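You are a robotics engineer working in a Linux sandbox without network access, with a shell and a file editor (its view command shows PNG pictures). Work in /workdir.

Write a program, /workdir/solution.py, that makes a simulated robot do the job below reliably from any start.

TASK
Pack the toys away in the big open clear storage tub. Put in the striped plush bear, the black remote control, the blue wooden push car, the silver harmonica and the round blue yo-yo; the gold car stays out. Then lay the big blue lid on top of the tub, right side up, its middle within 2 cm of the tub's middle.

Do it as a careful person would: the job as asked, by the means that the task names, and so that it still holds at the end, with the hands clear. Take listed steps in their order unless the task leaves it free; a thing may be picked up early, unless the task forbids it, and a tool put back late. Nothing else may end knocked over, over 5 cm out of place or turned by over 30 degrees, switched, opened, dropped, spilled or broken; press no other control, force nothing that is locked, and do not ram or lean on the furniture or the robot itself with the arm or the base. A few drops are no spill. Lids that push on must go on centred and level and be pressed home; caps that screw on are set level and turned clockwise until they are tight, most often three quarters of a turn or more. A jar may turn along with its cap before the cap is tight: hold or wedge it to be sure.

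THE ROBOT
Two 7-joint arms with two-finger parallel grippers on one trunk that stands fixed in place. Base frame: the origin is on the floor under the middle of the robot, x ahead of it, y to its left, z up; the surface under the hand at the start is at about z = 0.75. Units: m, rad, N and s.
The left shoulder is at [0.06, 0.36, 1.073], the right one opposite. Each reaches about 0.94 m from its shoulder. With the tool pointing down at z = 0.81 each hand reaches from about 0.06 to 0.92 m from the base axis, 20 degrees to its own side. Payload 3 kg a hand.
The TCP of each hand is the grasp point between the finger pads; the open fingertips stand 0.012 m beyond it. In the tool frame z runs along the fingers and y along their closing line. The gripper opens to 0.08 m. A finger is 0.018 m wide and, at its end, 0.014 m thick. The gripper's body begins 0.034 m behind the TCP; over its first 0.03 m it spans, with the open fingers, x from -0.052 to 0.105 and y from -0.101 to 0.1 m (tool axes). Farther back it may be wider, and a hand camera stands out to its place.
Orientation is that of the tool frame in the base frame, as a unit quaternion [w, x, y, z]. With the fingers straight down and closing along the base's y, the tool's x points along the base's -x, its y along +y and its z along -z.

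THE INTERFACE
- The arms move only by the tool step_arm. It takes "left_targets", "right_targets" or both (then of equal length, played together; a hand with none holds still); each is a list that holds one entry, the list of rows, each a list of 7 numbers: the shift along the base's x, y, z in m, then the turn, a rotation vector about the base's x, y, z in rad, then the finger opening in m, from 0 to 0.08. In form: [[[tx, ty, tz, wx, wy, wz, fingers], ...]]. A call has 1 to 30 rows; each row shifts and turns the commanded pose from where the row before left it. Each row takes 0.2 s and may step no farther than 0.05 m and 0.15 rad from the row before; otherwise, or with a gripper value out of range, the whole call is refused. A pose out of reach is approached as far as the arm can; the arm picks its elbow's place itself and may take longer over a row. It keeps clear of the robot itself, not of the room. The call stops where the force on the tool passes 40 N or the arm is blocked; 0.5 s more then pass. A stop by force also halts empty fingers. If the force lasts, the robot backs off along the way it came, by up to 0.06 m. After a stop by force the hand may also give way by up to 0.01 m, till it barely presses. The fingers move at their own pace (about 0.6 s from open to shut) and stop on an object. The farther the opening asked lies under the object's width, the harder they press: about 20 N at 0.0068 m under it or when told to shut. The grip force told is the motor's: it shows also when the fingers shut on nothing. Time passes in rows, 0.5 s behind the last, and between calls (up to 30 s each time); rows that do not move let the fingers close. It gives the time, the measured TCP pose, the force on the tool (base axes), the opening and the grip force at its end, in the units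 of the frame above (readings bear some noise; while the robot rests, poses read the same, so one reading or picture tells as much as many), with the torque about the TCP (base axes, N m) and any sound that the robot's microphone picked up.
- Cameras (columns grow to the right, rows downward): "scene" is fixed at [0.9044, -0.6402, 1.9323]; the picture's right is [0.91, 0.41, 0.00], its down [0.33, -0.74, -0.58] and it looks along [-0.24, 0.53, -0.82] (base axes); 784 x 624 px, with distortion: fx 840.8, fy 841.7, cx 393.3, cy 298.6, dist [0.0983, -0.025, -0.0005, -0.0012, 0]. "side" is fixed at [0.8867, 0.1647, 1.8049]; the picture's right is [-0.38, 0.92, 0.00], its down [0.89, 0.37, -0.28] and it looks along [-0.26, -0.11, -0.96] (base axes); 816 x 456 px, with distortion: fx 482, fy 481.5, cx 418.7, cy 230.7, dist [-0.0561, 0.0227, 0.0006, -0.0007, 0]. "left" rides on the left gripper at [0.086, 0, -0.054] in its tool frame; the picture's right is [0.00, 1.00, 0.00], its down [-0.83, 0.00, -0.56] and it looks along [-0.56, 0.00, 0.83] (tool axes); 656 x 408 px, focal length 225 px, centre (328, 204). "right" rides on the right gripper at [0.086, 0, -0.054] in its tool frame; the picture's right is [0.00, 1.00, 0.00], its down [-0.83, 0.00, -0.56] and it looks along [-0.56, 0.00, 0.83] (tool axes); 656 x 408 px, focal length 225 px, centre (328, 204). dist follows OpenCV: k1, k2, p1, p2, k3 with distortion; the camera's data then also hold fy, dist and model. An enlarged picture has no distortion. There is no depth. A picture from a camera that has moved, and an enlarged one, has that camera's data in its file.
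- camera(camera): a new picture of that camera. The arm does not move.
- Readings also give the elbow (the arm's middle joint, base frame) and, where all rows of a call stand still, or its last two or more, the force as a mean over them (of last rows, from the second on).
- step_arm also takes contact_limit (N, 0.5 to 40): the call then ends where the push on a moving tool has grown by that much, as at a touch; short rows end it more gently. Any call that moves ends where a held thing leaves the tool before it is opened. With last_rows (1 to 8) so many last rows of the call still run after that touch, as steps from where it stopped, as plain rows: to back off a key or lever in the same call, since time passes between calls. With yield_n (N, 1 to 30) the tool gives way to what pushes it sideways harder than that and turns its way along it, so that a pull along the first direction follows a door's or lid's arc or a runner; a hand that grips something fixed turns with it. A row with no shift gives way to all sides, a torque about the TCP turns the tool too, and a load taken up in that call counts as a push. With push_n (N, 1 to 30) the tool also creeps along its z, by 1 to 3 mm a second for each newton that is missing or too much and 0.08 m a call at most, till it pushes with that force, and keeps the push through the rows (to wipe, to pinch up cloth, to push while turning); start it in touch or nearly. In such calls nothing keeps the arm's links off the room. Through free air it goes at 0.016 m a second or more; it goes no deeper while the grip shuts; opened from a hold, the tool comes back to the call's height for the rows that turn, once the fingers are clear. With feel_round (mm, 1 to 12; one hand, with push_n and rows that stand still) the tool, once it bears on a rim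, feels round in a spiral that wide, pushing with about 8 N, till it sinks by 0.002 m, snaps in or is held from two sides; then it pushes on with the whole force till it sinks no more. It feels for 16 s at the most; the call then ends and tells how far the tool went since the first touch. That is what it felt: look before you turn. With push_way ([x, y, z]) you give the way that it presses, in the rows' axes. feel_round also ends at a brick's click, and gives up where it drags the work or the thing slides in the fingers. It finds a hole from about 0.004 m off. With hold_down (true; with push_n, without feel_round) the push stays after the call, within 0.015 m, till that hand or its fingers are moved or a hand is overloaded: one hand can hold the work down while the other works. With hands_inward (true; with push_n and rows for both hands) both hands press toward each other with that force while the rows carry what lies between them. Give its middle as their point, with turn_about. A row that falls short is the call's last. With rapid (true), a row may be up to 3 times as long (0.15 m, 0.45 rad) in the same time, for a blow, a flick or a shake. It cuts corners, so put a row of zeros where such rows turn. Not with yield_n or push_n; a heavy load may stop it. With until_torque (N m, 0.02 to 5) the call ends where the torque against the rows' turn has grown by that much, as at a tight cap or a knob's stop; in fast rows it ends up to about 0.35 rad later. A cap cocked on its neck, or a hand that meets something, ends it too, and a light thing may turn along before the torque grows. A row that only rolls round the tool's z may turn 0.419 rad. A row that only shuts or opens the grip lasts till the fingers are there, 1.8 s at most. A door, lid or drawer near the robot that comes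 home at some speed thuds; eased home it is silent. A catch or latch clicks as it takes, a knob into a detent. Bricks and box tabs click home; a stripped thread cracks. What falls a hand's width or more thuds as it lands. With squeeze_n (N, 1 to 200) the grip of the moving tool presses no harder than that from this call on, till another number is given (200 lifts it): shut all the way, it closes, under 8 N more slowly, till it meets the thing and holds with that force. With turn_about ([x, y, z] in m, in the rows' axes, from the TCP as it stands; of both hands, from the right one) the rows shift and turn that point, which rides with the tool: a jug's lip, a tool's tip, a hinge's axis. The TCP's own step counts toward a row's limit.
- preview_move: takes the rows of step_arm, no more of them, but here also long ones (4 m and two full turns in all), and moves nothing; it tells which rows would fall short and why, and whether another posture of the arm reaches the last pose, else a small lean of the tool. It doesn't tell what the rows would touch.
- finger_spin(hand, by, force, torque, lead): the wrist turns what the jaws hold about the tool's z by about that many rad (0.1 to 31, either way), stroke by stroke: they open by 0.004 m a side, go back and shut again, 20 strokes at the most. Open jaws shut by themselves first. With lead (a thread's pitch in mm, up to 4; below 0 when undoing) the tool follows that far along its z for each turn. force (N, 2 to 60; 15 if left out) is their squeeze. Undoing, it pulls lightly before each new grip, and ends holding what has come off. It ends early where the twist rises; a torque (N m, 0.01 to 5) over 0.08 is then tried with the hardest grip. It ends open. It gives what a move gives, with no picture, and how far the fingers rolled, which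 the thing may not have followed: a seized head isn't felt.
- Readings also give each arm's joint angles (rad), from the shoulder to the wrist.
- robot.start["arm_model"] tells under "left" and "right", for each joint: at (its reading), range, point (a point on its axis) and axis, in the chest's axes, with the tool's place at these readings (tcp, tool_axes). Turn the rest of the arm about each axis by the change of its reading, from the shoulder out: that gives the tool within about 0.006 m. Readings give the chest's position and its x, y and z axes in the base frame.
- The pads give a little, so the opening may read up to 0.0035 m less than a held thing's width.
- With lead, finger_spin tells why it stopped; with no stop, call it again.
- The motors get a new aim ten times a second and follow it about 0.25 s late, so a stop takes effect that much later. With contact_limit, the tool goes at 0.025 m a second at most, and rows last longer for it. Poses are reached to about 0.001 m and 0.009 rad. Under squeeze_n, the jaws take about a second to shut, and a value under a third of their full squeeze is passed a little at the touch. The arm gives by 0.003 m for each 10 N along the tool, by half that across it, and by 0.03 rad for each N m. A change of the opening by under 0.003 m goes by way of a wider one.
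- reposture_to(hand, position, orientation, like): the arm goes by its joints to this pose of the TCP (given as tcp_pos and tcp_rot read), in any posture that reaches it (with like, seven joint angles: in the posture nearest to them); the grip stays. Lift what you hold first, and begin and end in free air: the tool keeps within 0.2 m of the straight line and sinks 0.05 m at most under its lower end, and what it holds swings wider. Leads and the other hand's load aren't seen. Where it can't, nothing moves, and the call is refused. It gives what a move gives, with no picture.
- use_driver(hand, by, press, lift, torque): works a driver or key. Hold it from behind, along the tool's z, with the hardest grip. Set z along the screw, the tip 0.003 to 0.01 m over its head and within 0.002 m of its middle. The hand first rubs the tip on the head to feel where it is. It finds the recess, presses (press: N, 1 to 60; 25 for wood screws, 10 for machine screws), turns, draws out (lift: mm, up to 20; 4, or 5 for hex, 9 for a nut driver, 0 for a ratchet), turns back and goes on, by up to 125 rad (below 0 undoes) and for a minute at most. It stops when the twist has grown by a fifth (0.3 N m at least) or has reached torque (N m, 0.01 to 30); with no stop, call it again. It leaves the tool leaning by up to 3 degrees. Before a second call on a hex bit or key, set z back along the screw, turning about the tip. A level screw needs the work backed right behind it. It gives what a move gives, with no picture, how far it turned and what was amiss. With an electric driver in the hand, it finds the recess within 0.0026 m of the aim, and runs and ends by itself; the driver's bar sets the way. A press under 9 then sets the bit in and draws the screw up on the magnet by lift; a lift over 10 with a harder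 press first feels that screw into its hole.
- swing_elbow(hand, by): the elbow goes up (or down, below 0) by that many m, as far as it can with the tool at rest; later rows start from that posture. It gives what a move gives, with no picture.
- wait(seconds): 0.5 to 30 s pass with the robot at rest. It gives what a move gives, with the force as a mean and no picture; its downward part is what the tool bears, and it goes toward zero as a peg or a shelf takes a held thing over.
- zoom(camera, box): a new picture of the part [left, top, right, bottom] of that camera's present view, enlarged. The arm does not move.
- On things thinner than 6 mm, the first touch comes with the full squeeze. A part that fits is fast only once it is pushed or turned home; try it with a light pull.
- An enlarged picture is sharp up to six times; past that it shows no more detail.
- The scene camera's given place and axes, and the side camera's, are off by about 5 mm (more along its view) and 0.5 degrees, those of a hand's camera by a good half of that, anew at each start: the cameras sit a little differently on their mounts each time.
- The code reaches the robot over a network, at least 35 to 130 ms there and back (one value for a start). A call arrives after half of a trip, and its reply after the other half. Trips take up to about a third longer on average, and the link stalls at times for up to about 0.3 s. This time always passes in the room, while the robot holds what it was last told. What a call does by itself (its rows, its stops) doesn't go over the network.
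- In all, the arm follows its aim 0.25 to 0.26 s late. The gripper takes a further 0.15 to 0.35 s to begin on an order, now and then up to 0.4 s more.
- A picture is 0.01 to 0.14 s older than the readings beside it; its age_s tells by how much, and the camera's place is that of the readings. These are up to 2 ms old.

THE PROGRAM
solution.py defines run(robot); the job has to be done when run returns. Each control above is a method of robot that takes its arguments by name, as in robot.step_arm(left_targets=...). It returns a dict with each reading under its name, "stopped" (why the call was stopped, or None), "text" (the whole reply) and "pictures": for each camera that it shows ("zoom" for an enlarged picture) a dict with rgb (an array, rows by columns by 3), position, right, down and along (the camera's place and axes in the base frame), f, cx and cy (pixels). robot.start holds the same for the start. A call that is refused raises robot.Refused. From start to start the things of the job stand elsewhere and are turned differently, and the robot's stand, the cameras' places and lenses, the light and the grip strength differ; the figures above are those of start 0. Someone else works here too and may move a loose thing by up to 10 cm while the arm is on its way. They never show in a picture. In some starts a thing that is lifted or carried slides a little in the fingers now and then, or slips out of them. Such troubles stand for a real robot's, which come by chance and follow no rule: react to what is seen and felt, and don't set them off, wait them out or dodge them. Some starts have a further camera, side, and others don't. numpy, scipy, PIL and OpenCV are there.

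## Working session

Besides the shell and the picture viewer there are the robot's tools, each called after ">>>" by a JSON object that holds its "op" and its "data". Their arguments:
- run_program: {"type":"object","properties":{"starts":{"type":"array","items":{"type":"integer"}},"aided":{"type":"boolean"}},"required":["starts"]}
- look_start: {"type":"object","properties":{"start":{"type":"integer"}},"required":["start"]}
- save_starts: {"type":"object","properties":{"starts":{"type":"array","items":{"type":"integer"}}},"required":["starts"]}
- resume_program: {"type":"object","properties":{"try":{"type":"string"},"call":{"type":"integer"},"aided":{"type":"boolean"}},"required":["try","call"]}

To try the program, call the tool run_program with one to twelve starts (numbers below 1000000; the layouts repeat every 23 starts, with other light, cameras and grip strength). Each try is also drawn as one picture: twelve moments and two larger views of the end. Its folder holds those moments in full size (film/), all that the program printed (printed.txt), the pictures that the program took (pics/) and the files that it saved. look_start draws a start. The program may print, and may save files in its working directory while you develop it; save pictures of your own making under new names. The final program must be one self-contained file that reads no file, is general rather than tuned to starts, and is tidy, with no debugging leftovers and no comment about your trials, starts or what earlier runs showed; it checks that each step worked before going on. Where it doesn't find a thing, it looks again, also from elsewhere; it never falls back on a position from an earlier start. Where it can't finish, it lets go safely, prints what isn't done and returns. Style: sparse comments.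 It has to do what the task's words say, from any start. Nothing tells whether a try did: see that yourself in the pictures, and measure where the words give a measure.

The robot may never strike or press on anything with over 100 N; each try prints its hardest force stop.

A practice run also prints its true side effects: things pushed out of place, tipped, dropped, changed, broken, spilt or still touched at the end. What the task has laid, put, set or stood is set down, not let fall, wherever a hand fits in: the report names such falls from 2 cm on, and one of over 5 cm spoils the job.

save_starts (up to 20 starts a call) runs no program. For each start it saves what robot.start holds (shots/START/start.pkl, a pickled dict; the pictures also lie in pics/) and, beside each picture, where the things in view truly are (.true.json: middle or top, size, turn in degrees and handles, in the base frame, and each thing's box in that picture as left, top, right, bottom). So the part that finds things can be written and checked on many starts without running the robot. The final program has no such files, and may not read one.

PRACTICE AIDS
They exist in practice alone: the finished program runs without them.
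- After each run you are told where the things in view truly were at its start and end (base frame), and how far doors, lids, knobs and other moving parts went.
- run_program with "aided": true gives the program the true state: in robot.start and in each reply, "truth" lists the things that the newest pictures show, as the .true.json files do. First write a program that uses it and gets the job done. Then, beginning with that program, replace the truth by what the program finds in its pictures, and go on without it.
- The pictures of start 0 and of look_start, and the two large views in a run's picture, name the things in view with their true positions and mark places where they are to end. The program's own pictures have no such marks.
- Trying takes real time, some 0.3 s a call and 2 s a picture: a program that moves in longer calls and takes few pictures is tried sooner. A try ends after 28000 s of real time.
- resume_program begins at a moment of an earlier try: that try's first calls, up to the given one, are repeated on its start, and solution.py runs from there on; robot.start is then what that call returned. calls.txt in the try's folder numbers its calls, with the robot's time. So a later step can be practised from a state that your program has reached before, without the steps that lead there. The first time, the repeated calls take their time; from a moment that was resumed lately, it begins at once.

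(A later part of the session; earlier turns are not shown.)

```bash
cd /workdir && cat src/e_arm.py src/f_world.py
```

```text
# ---------------------------------------------------------------- moving

TRAVEL = TABLE + 0.22
UPPER_ARM, FOREARM = 0.3266, 0.3928


def plain_posture(side, tool):
    """Joint angles, roughly, with the elbow upright between shoulder and wrist."""
    x, y, z = reach = wrist_of(side, tool) - SHOULDER[side]
    span = min(np.linalg.norm(reach), WRIST_REACH)
    raised = np.arccos((span ** 2 + UPPER_ARM ** 2 - FOREARM ** 2) / (2 * span * UPPER_ARM))
    bent = np.arccos((span ** 2 - UPPER_ARM ** 2 - FOREARM ** 2) / (2 * FOREARM * UPPER_ARM))
    shoulder, elbow = np.arctan2(np.hypot(x, y), z) - raised - 14.6 * DEG, bent + 26.7 * DEG
    wrist = np.pi - shoulder - elbow - np.arcsin(tool[:2, 2] @ unit(reach[:2]))
    s = SIDES[side]
    return np.array([-s * np.arctan2(y, x), shoulder, 0, elbow, 0, wrist, s * lean_and_yaw(side, tool)[2] - np.pi / 4])


class Arms:
    """Straight, guarded moves of the two hands, and their latest readings."""

    def __init__(self, robot):
        self.robot, self.reading = robot, robot.start
        self.aim = {side: self.pose(side) for side in SIDES}
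        self.opening = dict.fromkeys(SIDES, OPEN)

    def pose(self, side):
        pose = shift(*self.reading[f"{side}_tcp_pos"])
        pose[:3, :3] = Rotation.from_quat(np.roll(self.reading[f"{side}_tcp_rot"], -1)).as_matrix()
        return pose

    def width(self, side):
        return self.reading[f"{side}_width"]

    def holds(self, side):
        self.reading = self.robot.wait(seconds=0.5)
        return self.opening[side] == 0 and self.width(side) > 0.005

    def rows(self, side, waypoints, stride):
        rows, here = [], self.aim[side]
        for goal in waypoints:
            start, end = (np.r_[pose[:3, 3], np.hstack(lean_and_yaw(side, pose)[:2])] for pose in (here, goal))
            change = end - start
            swing = np.linalg.norm(change[3:6]) + abs(change[6])
            count = int(np.ceil(max(np.linalg.norm(change[:3]) / stride, swing / min(0.14, 5 * stride), 1)))
            pace = np.ones(count) if count < 3 else np.r_[0.3, 0.7, np.ones(count), 0.6, 0.3, 0.15]
            for part in np.cumsum(pace) / pace.sum():
                state = start + part * change
                there = shift(*state[:3]) @ turn(*state[3:6]) @ turn(z=state[6]) @ DOWN
                step = np.r_[there[:3, 3] - here[:3, 3], rotvec(there @ np.linalg.inv(here)), self.opening[side]]
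                rows.append(step.tolist())
                here = there
        return rows

    def follow(self, routes, stride, **options):
        """Move the hands along their waypoints, to arrive together, until a stop; gives how far short they ended."""
        rows = {side: self.rows(side, route, stride) for side, route in routes.items()}
        count = max(map(len, rows.values()))
        for side in rows:
            rows[side][:0] = [[0.0] * 6 + [float(self.opening[side])]] * (count - len(rows[side]))
        for first in range(0, count, 30):
            targets = {f"{side}_targets": [rows[side][first:first + 30]] for side in rows}
            self.reading = self.robot.step_arm(**targets, **options)
            if self.reading["stopped"]:
                break
        misses = []
        for side, route in routes.items():
            off = np.linalg.inv(self.pose(side)) @ route[-1]
            misses.append(max(np.linalg.norm(off[:3, 3]), 0.1 * np.linalg.norm(rotvec(off))))
            self.aim[side] = self.pose(side) if self.reading["stopped"] or misses[-1] > 0.006 else route[-1]
        return max(misses)

    def go_both(self, routes, stride=0.04):
        if self.follow(routes, stride) > 0.012 or self.reading["stopped"]:
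            raise Halt(self.reading["stopped"] or "the arm fell short")

    def go(self, side, *waypoints, stride=0.04):
        self.go_both({side: waypoints}, stride)

    def feel(self, side, goal, force=2.5, via=()):
        """Creep toward the goal until a touch; gives the way that is left."""
        self.aim[side] = self.pose(side)
        return self.follow({side: [*via, goal]}, 0.004, contact_limit=force)

    def ease(self, side):
        """Take the load off fingertips that bear on something, since they may snag there as they shut."""
        if self.reading[f"{side}_contact_force"][2] > 1.5:
            self.follow({side: [shift(z=0.0018) @ self.aim[side]]}, 0.004)

    def back_off(self, side, step):
        self.aim[side] = self.pose(side)
        self.follow({side: [shift(z=0.004) @ self.aim[side] @ step]}, 0.01)

    def set_fingers(self, side, opening, squeeze=200):
        self.opening[side] = opening
        self.follow({side: [self.aim[side]]}, 0.04, squeeze_n=squeeze)

    def route(self, side, goal):
        """Up, across at a height that clears the tub, and down."""
        here = self.aim[side]
        if gap(here, goal) < 0.012 and np.abs(here - goal)[:3, :3].max() < 0.12:
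            return [goal]
        return [at_height(pose, TRAVEL) for pose in (here, goal) if pose[2, 3] < TRAVEL - 0.005] + [goal]

    def unwind(self, side):
        """Bring a drifted elbow upright, since the arm cannot stretch out from such a posture."""
        if abs(self.reading[f"{side}_joint angles"][2]) < 0.4:
            return
        self.follow({side: [at_height(self.aim[side], max(self.aim[side][2, 3], TRAVEL + 0.03))]}, 0.04)
        pose = self.pose(side)
        with suppress(self.robot.Refused):
            self.reading = self.robot.reposture_to(
                hand=side, position=pose[:3, 3].tolist(), like=plain_posture(side, pose).tolist(),
                orientation=np.roll(Rotation.from_matrix(pose[:3, :3]).as_quat(), 1).tolist())
            self.aim[side] = pose

    def travel(self, goals):
        """Take the empty hands to these poses, opening them on the way."""
        for side in goals:
            self.unwind(side)
            self.opening[side] = OPEN
        self.go_both({side: self.route(side, goal) for side, goal in goals.items()})

    def park(self, side):
        rest = shift(0.52, 0.6 * SIDES[side], TABLE + 0.33) @ DOWN
        if gap(self.aim[side], rest) > 0.02:
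            self.travel({side: rest})

    def reach(self, side, goal):
        self.park(OTHER[side])
        self.travel({side: goal})


# ---------------------------------------------------------------- keeping track

# Camera places for the left hand, mirrored for the right: x, y, height, heading and slant.
TOURS = (((0.40, 0.24, 0.36, 0, 12), (0.58, 0.36, 0.30, -75, 26), (0.62, 0.20, 0.32, -5, 32), (0.56, 0.44, 0.36, 0, 20)),
         ((0.66, 0.34, 0.32, 0, 24), (0.52, 0.17, 0.36, -15, 14), (0.34, 0.30, 0.34, -40, 14), (0.42, 0.50, 0.38, 15, 14)))
FOUND, SEEN = 0.52, 0.4


def vantage(side, point, aside):
    """A pose for looking down on a point, as steeply as the reach allows."""
    out = point[:2] - SHOULDER[side][:2]
    heading, height = np.arctan2(out[1], out[0]), np.clip(point[2] - TABLE + 0.26, 0.31, 0.37)
    for slant in np.arange(8, 60, 4) * DEG:
        place = apply(shift(*point) @ turn(z=heading), (-0.31 * np.tan(slant - 8 * DEG), aside, 0))
        tool = looking_from(*place[:2], height, heading, slant)
        if reachable(side, tool, 0.02):
            break
    return tool


def drift(a, b):
    """The farthest that any point of a thing lies apart between two sightings."""
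    if a.shape is not b.shape:
        return np.inf
    return np.linalg.norm(apply(a.pose, a.shape.hull) - apply(b.pose, a.shape.hull), axis=1).max()


class World:
    """What is known of the things, and the looks that keep it up to date."""

    def __init__(self, robot, arms):
        self.robot, self.arms = robot, arms
        self.mounts = {}
        self.tub = self.clutter = None
        self.mapped = False
        self.things, self.lost = {}, {}
        self.vacated = []
        self.inspection = None

    def lose(self, item, point):
        self.things.pop(item, None)
        self.lost[item] = point

    def put(self, item, thing):
        self.lost.pop(item, None)
        self.things[item] = thing

    def in_tub(self, point, margin=0.0):
        return squircle_norm(self.tub, point[..., :2]) < TUB_WALL + margin

    def packed(self, but=None):
        return {item: thing for item, thing in self.things.items()
                if item in TOYS and item is not but and self.in_tub(thing.middle)}

    def blue_toys(self):
        return [self.things[toy] for toy in (CAR, YOYO) if toy in self.things]

    def over_tub(self, but=None):
        """What may hide the tub or a toy in it."""
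        lid = self.things.get(LID)
        return list(self.packed(but).values()) + ([lid] if lid and lid.top > TABLE + 0.05 else [])

    def obstacles(self, but):
        relief = self.clutter.with_tub(self.tub)
        for item, thing in self.things.items():
            if item is not but:
                relief = relief.with_thing(thing)
        return relief

    def surround(self, item):
        others = [thing for other, thing in self.things.items() if other is not item and other is not LID]
        if item is LID or item in self.packed():
            return Surround(others)
        return Surround(others + [Sighting(TUB, self.tub)], self.clutter)

    def shoot(self, side):
        picture = self.robot.camera(camera=side)["pictures"][side]
        return View(side, picture, self.arms.width(side), self.mounts.get(side, np.eye(4)))

    def look_over(self, point, side=None):
        side = side or ("left" if point[1] > 0 else "right")
        views = []
        for aside in (-0.06, 0.06):
            self.arms.reach(side, vantage(side, point, aside))
            views.append(self.shoot(side))
        return views

    def look_behind_tub(self):
        """Views from beyond the tub, with the hand turned round, of the table that it otherwise hides."""
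        side = "left" if self.tub[1, 3] > 0 else "right"
        views = []
        for bearing in (-55 * DEG, 0, 55 * DEG):
            x, y = place = self.tub[:2, 3] + 0.22 * np.array([np.cos(bearing), np.sin(bearing)])
            back = SHOULDER[side][:2] - place
            self.arms.reach(side, looking_from(x, y, 0.33, np.arctan2(back[1], back[0]), 20 * DEG))
            views.append(self.shoot(side))
        return views

    def survey(self):
        """Look over the whole table, and again from elsewhere, until all is found."""
        for number, tour in enumerate(TOURS * 2):
            views = []
            for x, y, height, heading, slant in tour:
                self.arms.travel({side: looking_from(x, s * y, height, s * heading * DEG, slant * DEG)
                                  for side, s in SIDES.items()})
                views += map(self.shoot, SIDES)
            if not self.find_tub(views):
                continue
            if not self.mounts:
                self.calibrate(views)
            if number > 1 or not self.mapped:
                self.clutter, self.mapped = map_clutter(views), False
            for item in (LID, BEAR, CAR, YOYO, REMOTE, HARMONICA):
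                if item not in self.things:
                    self.find(item, views)
            if len(self.things) > len(TOYS):
                if not self.mapped:
                    self.clutter, self.mapped = map_clutter(views, [*self.things.values(), Sighting(TUB, self.tub)]), True
                return
        missing = ["tub"] if self.tub is None else [item.name for item in (*TOYS, LID) if item not in self.things]
        raise GiveUp("these are not to be seen: " + ", ".join(missing))

    def calibrate(self, views):
        """Find how the cameras sit on their mounts, from these views and steep ones of the empty tub."""
        steep = [view for side in SIDES for view in self.look_over(self.tub[:3, 3], side)]
        before = self.tub
        if self.find_tub(steep):
            self.tub, self.mounts, _ = fit_tub(steep + views * int(gap(before, self.tub) < 0.012), self.tub, calibrate=True)

    def move_tub(self, tub):
        if self.tub is not None:
            tub = on_table(*tub[:2, 3], yaw_of(self.tub) + wrap(yaw_of(tub) - yaw_of(self.tub), np.pi / 2))
            for thing in self.packed().values():
                thing.pose = tub @ np.linalg.inv(self.tub) @ thing.pose
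        self.tub = tub

    def correct_tub(self, tub, views, hiders):
        """A single view is trusted only for a clear move, the more so when the lid hides most of the rim."""
        covered = any(thing.shape is LID_SHAPE for thing in [*hiders, *self.over_tub()])
        if len(views) > 1 or gap(tub, self.tub) > (0.018 if covered else 0.006):
            self.move_tub(tub)

    def track_tub(self, views, hiders=()):
        """Tells whether the tub is still seen about where it was."""
        tub, _, share = fit_tub(views, self.tub, [*hiders, *self.over_tub()])
        seen = share > 0.7 or share > 0.4 and gap(tub, self.tub) < 0.006
        if seen:
            self.correct_tub(tub, views, hiders)
        return seen

    def find_tub(self, views, hiders=()):
        if self.tub is not None and self.track_tub(views, hiders):
            return True
        fits = [fit_tub(views, guess, hiders) for guess in guess_tub(views)]
        tub, _, share = max(fits, key=lambda fit: fit[2], default=(None, None, 0))
        if share > 0.55:
            self.correct_tub(tub, views, hiders)
        return share > 0.55

    def find(self, item, views):
        """Search these views for a thing outside the tub."""
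        surround = self.surround(item)
        allowed = (PLAN[..., 0] > 0.2) & (np.abs(PLAN[..., 1]) < 0.7)
        if item is not LID:
            taken = self.clutter
            for thing in surround.things:
                taken = taken if thing.shape is TUB else taken.with_thing(thing)
            allowed &= (taken.at(PLAN) == 0) & ~self.in_tub(PLAN, 0.008)
        misses = sum(np.linalg.norm(PLAN - place[:2], axis=2) < 0.03 for other, place in self.vacated if other is item)
        allowed &= misses < (2 if self.mapped else 1)
        may_lean = item is LID and item in self.lost
        thing = find_thing(views, item, surround, allowed, (0.0, 0.05, LID_SEAT) if may_lean else (0.0,))
        if thing and may_lean:
            lid = fit_lid(views, thing, self.blue_toys())
            propped = lid.tilt > 5 * DEG or max(lid.top, thing.top) > TABLE + 0.04
            if lid.score > thing.score + (-0.02 if propped else 0.025):
                thing = lid
        if thing and thing.score > FOUND:
            self.put(item, thing)
        return item in self.things

    def recheck(self, item, side):
        """The thing as this hand sees it now, near where it was."""
        thing = self.things[item]
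        matcher = Matcher([self.shoot(side)], thing, self.surround(item))
        best = matcher.fit(thing, FLAT)
        if self.arms.aim[side][2, 3] > thing.top + 0.03 and thing.tilt < DEG:
            other = matcher.fit_any(item, thing)
            best = other if other.score > best.score + 0.015 else best
        return matcher.scored(best)

    def inspect(self):
        """Measure the tub and what lies in it or on it."""
        lid = self.things.get(LID)
        if lid and (self.in_tub(lid.middle) or lid.bottom > TABLE + 0.07):
            return self.inspect_lid(lid)
        views = self.look_over(self.tub[:3, 3])
        if not self.find_tub(views):
            return self.survey()
        if self.inspection:
            for view, earlier in zip(views, self.inspection[0]):
                # Steel has the colour of the tub's floor, so there it shows only as a change.
                new = novelty(view, earlier, self.tub @ np.linalg.inv(self.inspection[1]))
                view.paints.update({colour: view.paints[colour] * new for colour in ("steel", "steel flank")})
        for toy in TOYS[::-1]:
            if toy in self.packed() or toy in self.lost and self.in_tub(self.lost[toy], 0.1):
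                self.find_inside(toy, views)
        if HARMONICA in self.things and HARMONICA not in self.packed():
            self.inspection = views, self.tub

    def inspect_lid(self, lid):
        lid = fit_lid(self.look_over(lid.middle), lid, self.blue_toys())
        if lid.score < FOUND:
            return self.lose(LID, lid.middle)
        self.put(LID, lid)
        # The lid lies this low only with the rim in its groove, and then it shows where the tub is.
        if lid.tilt < 2 * DEG and abs(lid.pose[2, 3] - TABLE - LID_SEAT) < 0.003:
            self.move_tub(lid.pose)

    def find_inside(self, toy, views):
        surround = Surround(self.over_tub(toy))
        fits = []
        if toy in self.things:
            matcher = Matcher(views, self.things[toy], surround)
            if matcher.whole < 0.6:
                return
            fits.append(matcher.scored(matcher.fit(self.things[toy], LOOSE)))
        if not fits or fits[0].score < FOUND:
            fits.append(find_thing(views, toy, surround, self.in_tub(PLAN), (TUB_FLOOR, 0.04)))
        best = max(filter(None, fits), key=lambda fit: fit.score, default=None)
        risen = best and toy in self.things and best.top > self.things[toy].top + 0.02
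        if best and best.score > (FOUND if risen else SEEN):
            self.put(toy, best)

    def refresh(self):
        """Look for what was lost round where it was last, then in the tub and behind it, then everywhere."""
        if self.tub is None:
            self.survey()
        for item, point in list(self.lost.items()):
            self.find(item, self.look_over(point))
        self.inspect()
        for item in list(self.lost):
            self.find(item, self.look_behind_tub())
        if self.lost:
            self.vacated += self.lost.items()
            self.survey()
```

```bash
cd /workdir && cat dev/aid2.py dev/e25.py dev/m_tub.py dev/m_cl.py dev/t_drag.py dev/ed.py; cat dev/truthpose.py
```

```text
import pickle, time, traceback
np.set_printoptions(precision=3, suppress=True, linewidth=200)
NAMES[LID] = 'blue tub lid'
def fmt(x):
    if isinstance(x, (float, np.floating)): return '%.3f' % x
    if isinstance(x, tuple): return '(' + ' '.join(map(fmt, x)) + ')'
    return str(x)
LOG = []
def log(*a): LOG.append('[%d/%d] ' % (Spy.n, len(SHOTS)) + ' '.join(map(fmt, a)))
TRUTH, SHOTS = {}, []
WATCH = [*NAMES.values(), 'clear storage tub', 'gold toy car']
class Spy:
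    n = 0
    def __init__(s, r): s.r = r; s.start = r.start; s.Refused = r.Refused; s.note(r.start)
    def note(s, o):
        for t in o.get('truth') or ():
            old = TRUTH.get(t['name'])
            if old and t['name'] in WATCH and 'left_width' in o:
                d = np.subtract(t['centre'], old['centre'])
                if np.linalg.norm(d) > 0.004 and (o['left_gripper_force'] < 3 and o['right_gripper_force'] < 3 or t['name'] in WATCH[-2:]): log('   t %.0f %s moved' % (o['clock'], t['name']), d, 'tilt', t.get('tilt'))
            TRUTH[t['name']] = t
        if o.get('stopped') and 'as much as was asked' not in o['stopped']: log('   STOP', o['stopped'][:160])
        return o
    def __getattr__(s, k):
        def f(**a):
            Spy.n += 1
            try: o = s.note(getattr(s.r, k)(**a))
            except s.Refused as e: log('   REFUSED', k, str(e)[:200]); raise
            if k == 'reposture_to': log('   reposture', a['hand'], np.array(a['like']), np.array(o[a['hand'] + '_joint angles']))
            return o
        return f
def terr(item, th):
    t = TRUTH.get(NAMES[item])
    if not t: return ''
    h = {BEAR: 0.03, CAR: 0.0353}.get(item, th.shape.height / 2) if th.shape is item.shapes[0] else th.shape.height / 2
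    e = (apply(th.pose, [0, 0, h]) - t['centre']) * 1000
    dy = wrap(yaw_of(th.pose) - yaw_of(true_pose(t)), th.shape.period * DEG or 1e-6) / DEG
    return '%s%s e%s y%.0f t%.0f/%s s%.2f' % (item.name.split()[-1][:4], item.shapes.index(th.shape) or '', e.round().astype(int), dy, th.tilt / DEG, t.get('tilt'), th.score)
def tuberr(w):
    t = TRUTH.get('clear storage tub')
    return t and 'tub e%s y%.0f' % (((w.tub[:2, 3] - t['centre'][:2]) * 1000).round().astype(int), wrap(yaw_of(w.tub) / DEG - t['yaw'], 90))
def hook(cls, name, after=None, before=None):
    f = getattr(cls, name) if cls else globals()[name]
    def g(*a, **k):
        before and before(*a, **k)
        r = f(*a, **k)
        after and after(r, *a, **k)
        return r
    setattr(cls, name, g) if cls else globals().__setitem__(name, g)
def shot(v, w, side):
    tag = '/'.join(f.name for f in traceback.extract_stack()[-7:-2] if f.name != 'g')
    p = dict(rgb=cv2.imencode('.png', v.rgb)[1], f=v.f, cx=v.centre[0] + .5, cy=v.centre[1] + .5, position=v.given[:3, 3], right=v.given[:3, 0], down=v.given[:3, 1], along=v.given[:3, 2])
    SHOTS.append(dict(tag=tag, side=side, pic=p, truth=dict(TRUTH), mounts=w.mounts, tub=w.tub, things={i.name: (i.shapes.index(t.shape), t.pose) for i, t in w.things.items()}, lost={i.name: p for i, p in w.lost.items()}, last={k: x for k, x in w.arms.reading.items() if k not in ('pictures', 'truth', 'text')}))
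hook(World, 'shoot', shot)
hook(World, 'survey', lambda r, w: log('survey', tuberr(w), *[terr(i, t) for i, t in w.things.items()]))
hook(World, 'inspect', lambda r, w: log('inspect', tuberr(w), *[terr(i, t) for i, t in w.things.items() if w.in_tub(t.middle)]))
hook(World, 'find', lambda r, w, i, v: len(v) < 4 and log('find', terr(i, w.things[i]) if r else 'FAILED'))
hook(World, 'recheck', lambda r, w, i, s: log('  recheck', terr(i, r), 'drift', drift(w.things[i], r)))
hook(World, 'track_tub', lambda r, w, v, h=(): (h or not r) and log('  track', r, tuberr(w)))
hook(Job, 'take', lambda r, j, i, g: log('  width', j.arms.width(g.side)), lambda j, i, g: log('TAKE', i.name, g.side, 'cost', g.cost, 'grip', (g.grip.x, g.grip.angle, g.grip.risk), 'lean', (lean_and_yaw(g.side, g.tool)[0][:2] / DEG).round()))
hook(Job, 'draw', None, lambda j, t, g, m, l: log('  DRAW', m, l))
hook(Job, 'drag', None, lambda j, t, g, m: log('DRAG', t.name, g.side, 'cost', g.cost, 'x', g.grip.x, 'at', g.tool[:3, 3], 'lean', (lean_and_yaw(g.side, g.tool)[0][:2] / DEG).round(), m))
hook(Job, 'stow', None, lambda j, t, sh, g, s: log('  stow fall', s.fall, 'cost', s.cost, 'rest', s.rest[2, 3] - TABLE))
hook(Arms, 'feel', lambda r, *a, **k: r > 0.003 and log('  feel left', r))
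hook(Halt, '__init__', lambda r, h, m: log('HALT', m[:100]))
hook(None, 'fit_held_lid', lambda r, *a: log('  held', terr(LID, r)))
_run = run
def run(robot):
    t = time.process_time()
    try: _run(Spy(robot))
    finally:
        pickle.dump(SHOTS, open('shots.pkl', 'wb')); log('cpu', time.process_time() - t)
        open('log.txt', 'w').write('\n'.join(LOG) + '\n')


_pack = Job.pack
SAB = Counter()
def tubgap(tub, th):
    P = apply(th.pose, th.shape.skin)
    return (squircle_norm(tub, P[:, :2]) - 0.0995 - TUB_TAPER * (P[:, 2] - TABLE)).min()
def no_tub(w, toy):
    r = w.clutter
    for i, t in w.things.items():
        if i is not toy and not w.in_tub(t.middle): r = r.with_thing(t)
    return r
def put_at(j, toy, g, pose, drop=0.0):
    g = j.take(toy, g); goal = shift(z=drop) @ pose @ np.linalg.inv(g.held); high = TABLE + 0.14 + g.grip.z
    j.carry(toy, at_height(g.tool, high), at_height(goal, high), shift(z=.04) @ goal, stride=0.03)
    j.arms.feel(g.side, goal); j.let_go(g.opening)
def carrier(opts, pose, near):
    for g in opts:
        tool = pose @ np.linalg.inv(g.held)
        if reachable(g.side, tool, .006) and reachable(g.side, shift(z=.15) @ tool, .003) and near.overlap(apply(tool, hand_skin(g.opening))) < 0 and near.overlap(forearm_skin(g.side, tool)) < -SAG: return g
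def by_tub(j, toy, opts, rng):
    w = j.world; sh = w.things[toy].shape; rest = no_tub(w, toy).grown(.004); others = w.obstacles(toy); near = others.grown(.008)
    for _ in range(60):
        a = yaw_of(w.tub) + rng.integers(4) * np.pi / 2; n = np.array([np.cos(a), np.sin(a), 0]); t = np.cross(UP, n) * rng.choice([-1, 1])
        want = rng.uniform(.001, .012)
        pose = shift(*(.11 * n + rng.uniform(-.03, .03) * t)) @ on_table(*w.tub[:2, 3], a + np.pi / 2 + rng.integers(2) * np.pi + rng.normal() * .08)
        while tubgap(w.tub, Sighting(sh, pose)) < want: pose = shift(*.001 * n) @ pose
        back = .16 * t + .085 * n if toy.soft else .125 * n
        if toy.soft: pose = shift(*pose[:3, 3] + .004 * n) @ turn(z=np.arctan2(back[1], back[0]) + rng.integers(2) * np.pi)
        if max(rest.overlap(apply(shift(*f * back) @ pose, sh.sole)) for f in (0, .33, .66, 1)) > 0.0005: continue
        g = carrier(opts, shift(*back) @ pose, near)
        if not g: continue
        for p in presses(toy, Sighting(sh, pose), others, w.tub, [])[:40]:
            tool = shift(*back) @ p.tool
            if p.cost < 10 and reachable(p.side, tool, .004) and (apply(p.tool, (0, 0, .004)) - pose[:3, 3]) @ unit(-back) < toy.lead and near.overlap(apply(tool, hand_skin(0.0))) < 0 and graze_cost(p.side, tool, near) == 0:
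                log('TEST by tub', toy.name, pose[:2, 3], 'gap', want)
                put_at(j, toy, g, shift(*back) @ pose)
                j.drag(toy, replace(p, tool=tool), -back); j.tried.clear()
                w.lose(toy, w.tub[:3, 3] + .08 * n + (0, 0, .15) if rng.random() < .5 else pose[:3, 3] + .07 * n)
                return True
def on_clutter(j, toy, opts, rng):
    w = j.world; sh = w.things[toy].shape; near = w.obstacles(toy).grown(.004)
    names = [n for n in ('clear pencil case', 'gold toy car', 'white battery tray', 'blue tub lid') if n in TRUTH]
    rng.shuffle(names)
    for name in names:
        c = np.array(TRUTH[name]['centre']); r = {'clear pencil case': (.03, .07), 'gold toy car': (.05, .09), 'white battery tray': (.03, .07), 'blue tub lid': (.1, .14)}[name]
        for _ in range(80):
            a = rng.uniform(0, 2 * np.pi); p = c[:2] + rng.uniform(*r) * np.array([np.cos(a), np.sin(a)])
            if name == 'clear pencil case': p = c[:2] + (-rng.uniform(.035, .07), rng.uniform(-.09, .09))
            if p[0] < .36: continue
            for drop in (.025, .04, .055):
                pose = on_table(*p, rng.uniform(0, 2 * np.pi))
                g = near.overlap(apply(shift(z=drop) @ pose, sh.sole)) < .02 and carrier(opts, shift(z=drop + .015) @ pose, near)
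                if g:
                    log('TEST on', name, toy.name, p, drop); put_at(j, toy, g, pose, drop); j.tried.clear(); return True
def pack(j, toy):
    w = j.world
    if SAB[toy] < 2 and toy not in w.packed():
        rng = np.random.default_rng(int(abs(j.arms.robot.start['right_tcp_pos'][0]) * 1e4) + int(j.arms.robot.start['pictures']['left']['rgb'][:20].sum()) + TOYS.index(toy) + 7 * SAB[toy])
        opts = [g for g in grasps(toy, w.things[toy], w.obstacles(toy), []) if not g.grip.risk and g.cost < 4.5][:40]
        if opts:
            SAB[toy] += 1
            if MODE(j, toy, opts, rng):
                SAB[toy] = 2; j.tries[toy] = j.draws[toy] = 0
                log('TESTED', toy.name); return
    _pack(j, toy)
Job.pack = pack
def state():
    return [(n[-8:], TRUTH[n]['centre']) for n in ('clear storage tub', 'clear pencil case', 'clear pencil case lid', 'gold toy car', 'white battery tray') if n in TRUTH]
_undone = Job.undone
Job.undone = lambda j: [i for i in _undone(j) if i is not LID]
WATCH[-2:-2] = ['clear pencil case', 'clear pencil case lid', 'white battery tray']
MODE = by_tub
MODE = on_clutter
from study import *
R=[r for f in (0,1) for r in pickle.load(open(f'/workdir/dev/study{f}.pkl','rb')) if r['cost']>6]
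R.sort(key=lambda r:(r['toy'],r['k']))
R.insert(0,dict(k=1,toy='harmonica',pose=on_table(.66,.079,88*DEG),norm=.132,reach=.66))
for r in R[int(sys.argv[1])::2]:
    toy=ITEMS[r['toy']]; w=world(r['k'],toy); th=Sighting(w.things[toy].shape,r['pose']); o=w.obstacles(toy)
    G=grasps(toy,th,o,[]); t=time.time(); d=plan_drag(toy,th,o,w.tub,[])
    print(r['k'],r['toy'],th.pose[:2,3],'n%.3f r%.3f'%(r['norm'],r['reach']),'grip %.1f'%(G[0].cost if G else 999),'|',d and (gs(d[0]),d[1][:2]),'%.1fs'%(time.time()-t),flush=True)
def sub(f,a,b,n=1):
    f='/workdir/'+f; s=open(f).read(); assert s.count(a)==n,(f,a,s.count(a)); open(f,'w').write(s.replace(a,b))
def between(f,a,b,new):
    f='/workdir/'+f; s=open(f).read(); i=s.index(a); j=s.index(b,i+1) if b else len(s); open(f,'w').write(s[:i]+new+s[j:])


NAMES = {BEAR: 'striped plush bear', REMOTE: 'black remote control', CAR: 'blue wooden push car', HARMONICA: 'harmonica', YOYO: 'yo-yo'}
def true_pose(t):
    c = np.array(t['centre'])
    if 'corners' in t:
        C = np.array(t['corners']); ant = C[np.argmax(np.linalg.norm(C - c, axis=1))] - c
        yaw = np.arctan2(ant[1], ant[0]) - np.arctan2(np.sqrt(max(0, 0.039**2 - (ant[2] + 0.001)**2)), 0.076) + np.pi
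        return on_table(c[0], c[1], yaw, c[2] - 0.78)
    h = {'blue wooden push car': 0.0353}.get(t['name'], t['size'][2] / 2)
    return on_table(c[0], c[1], t['yaw'] * DEG, c[2] - h - TABLE)
```

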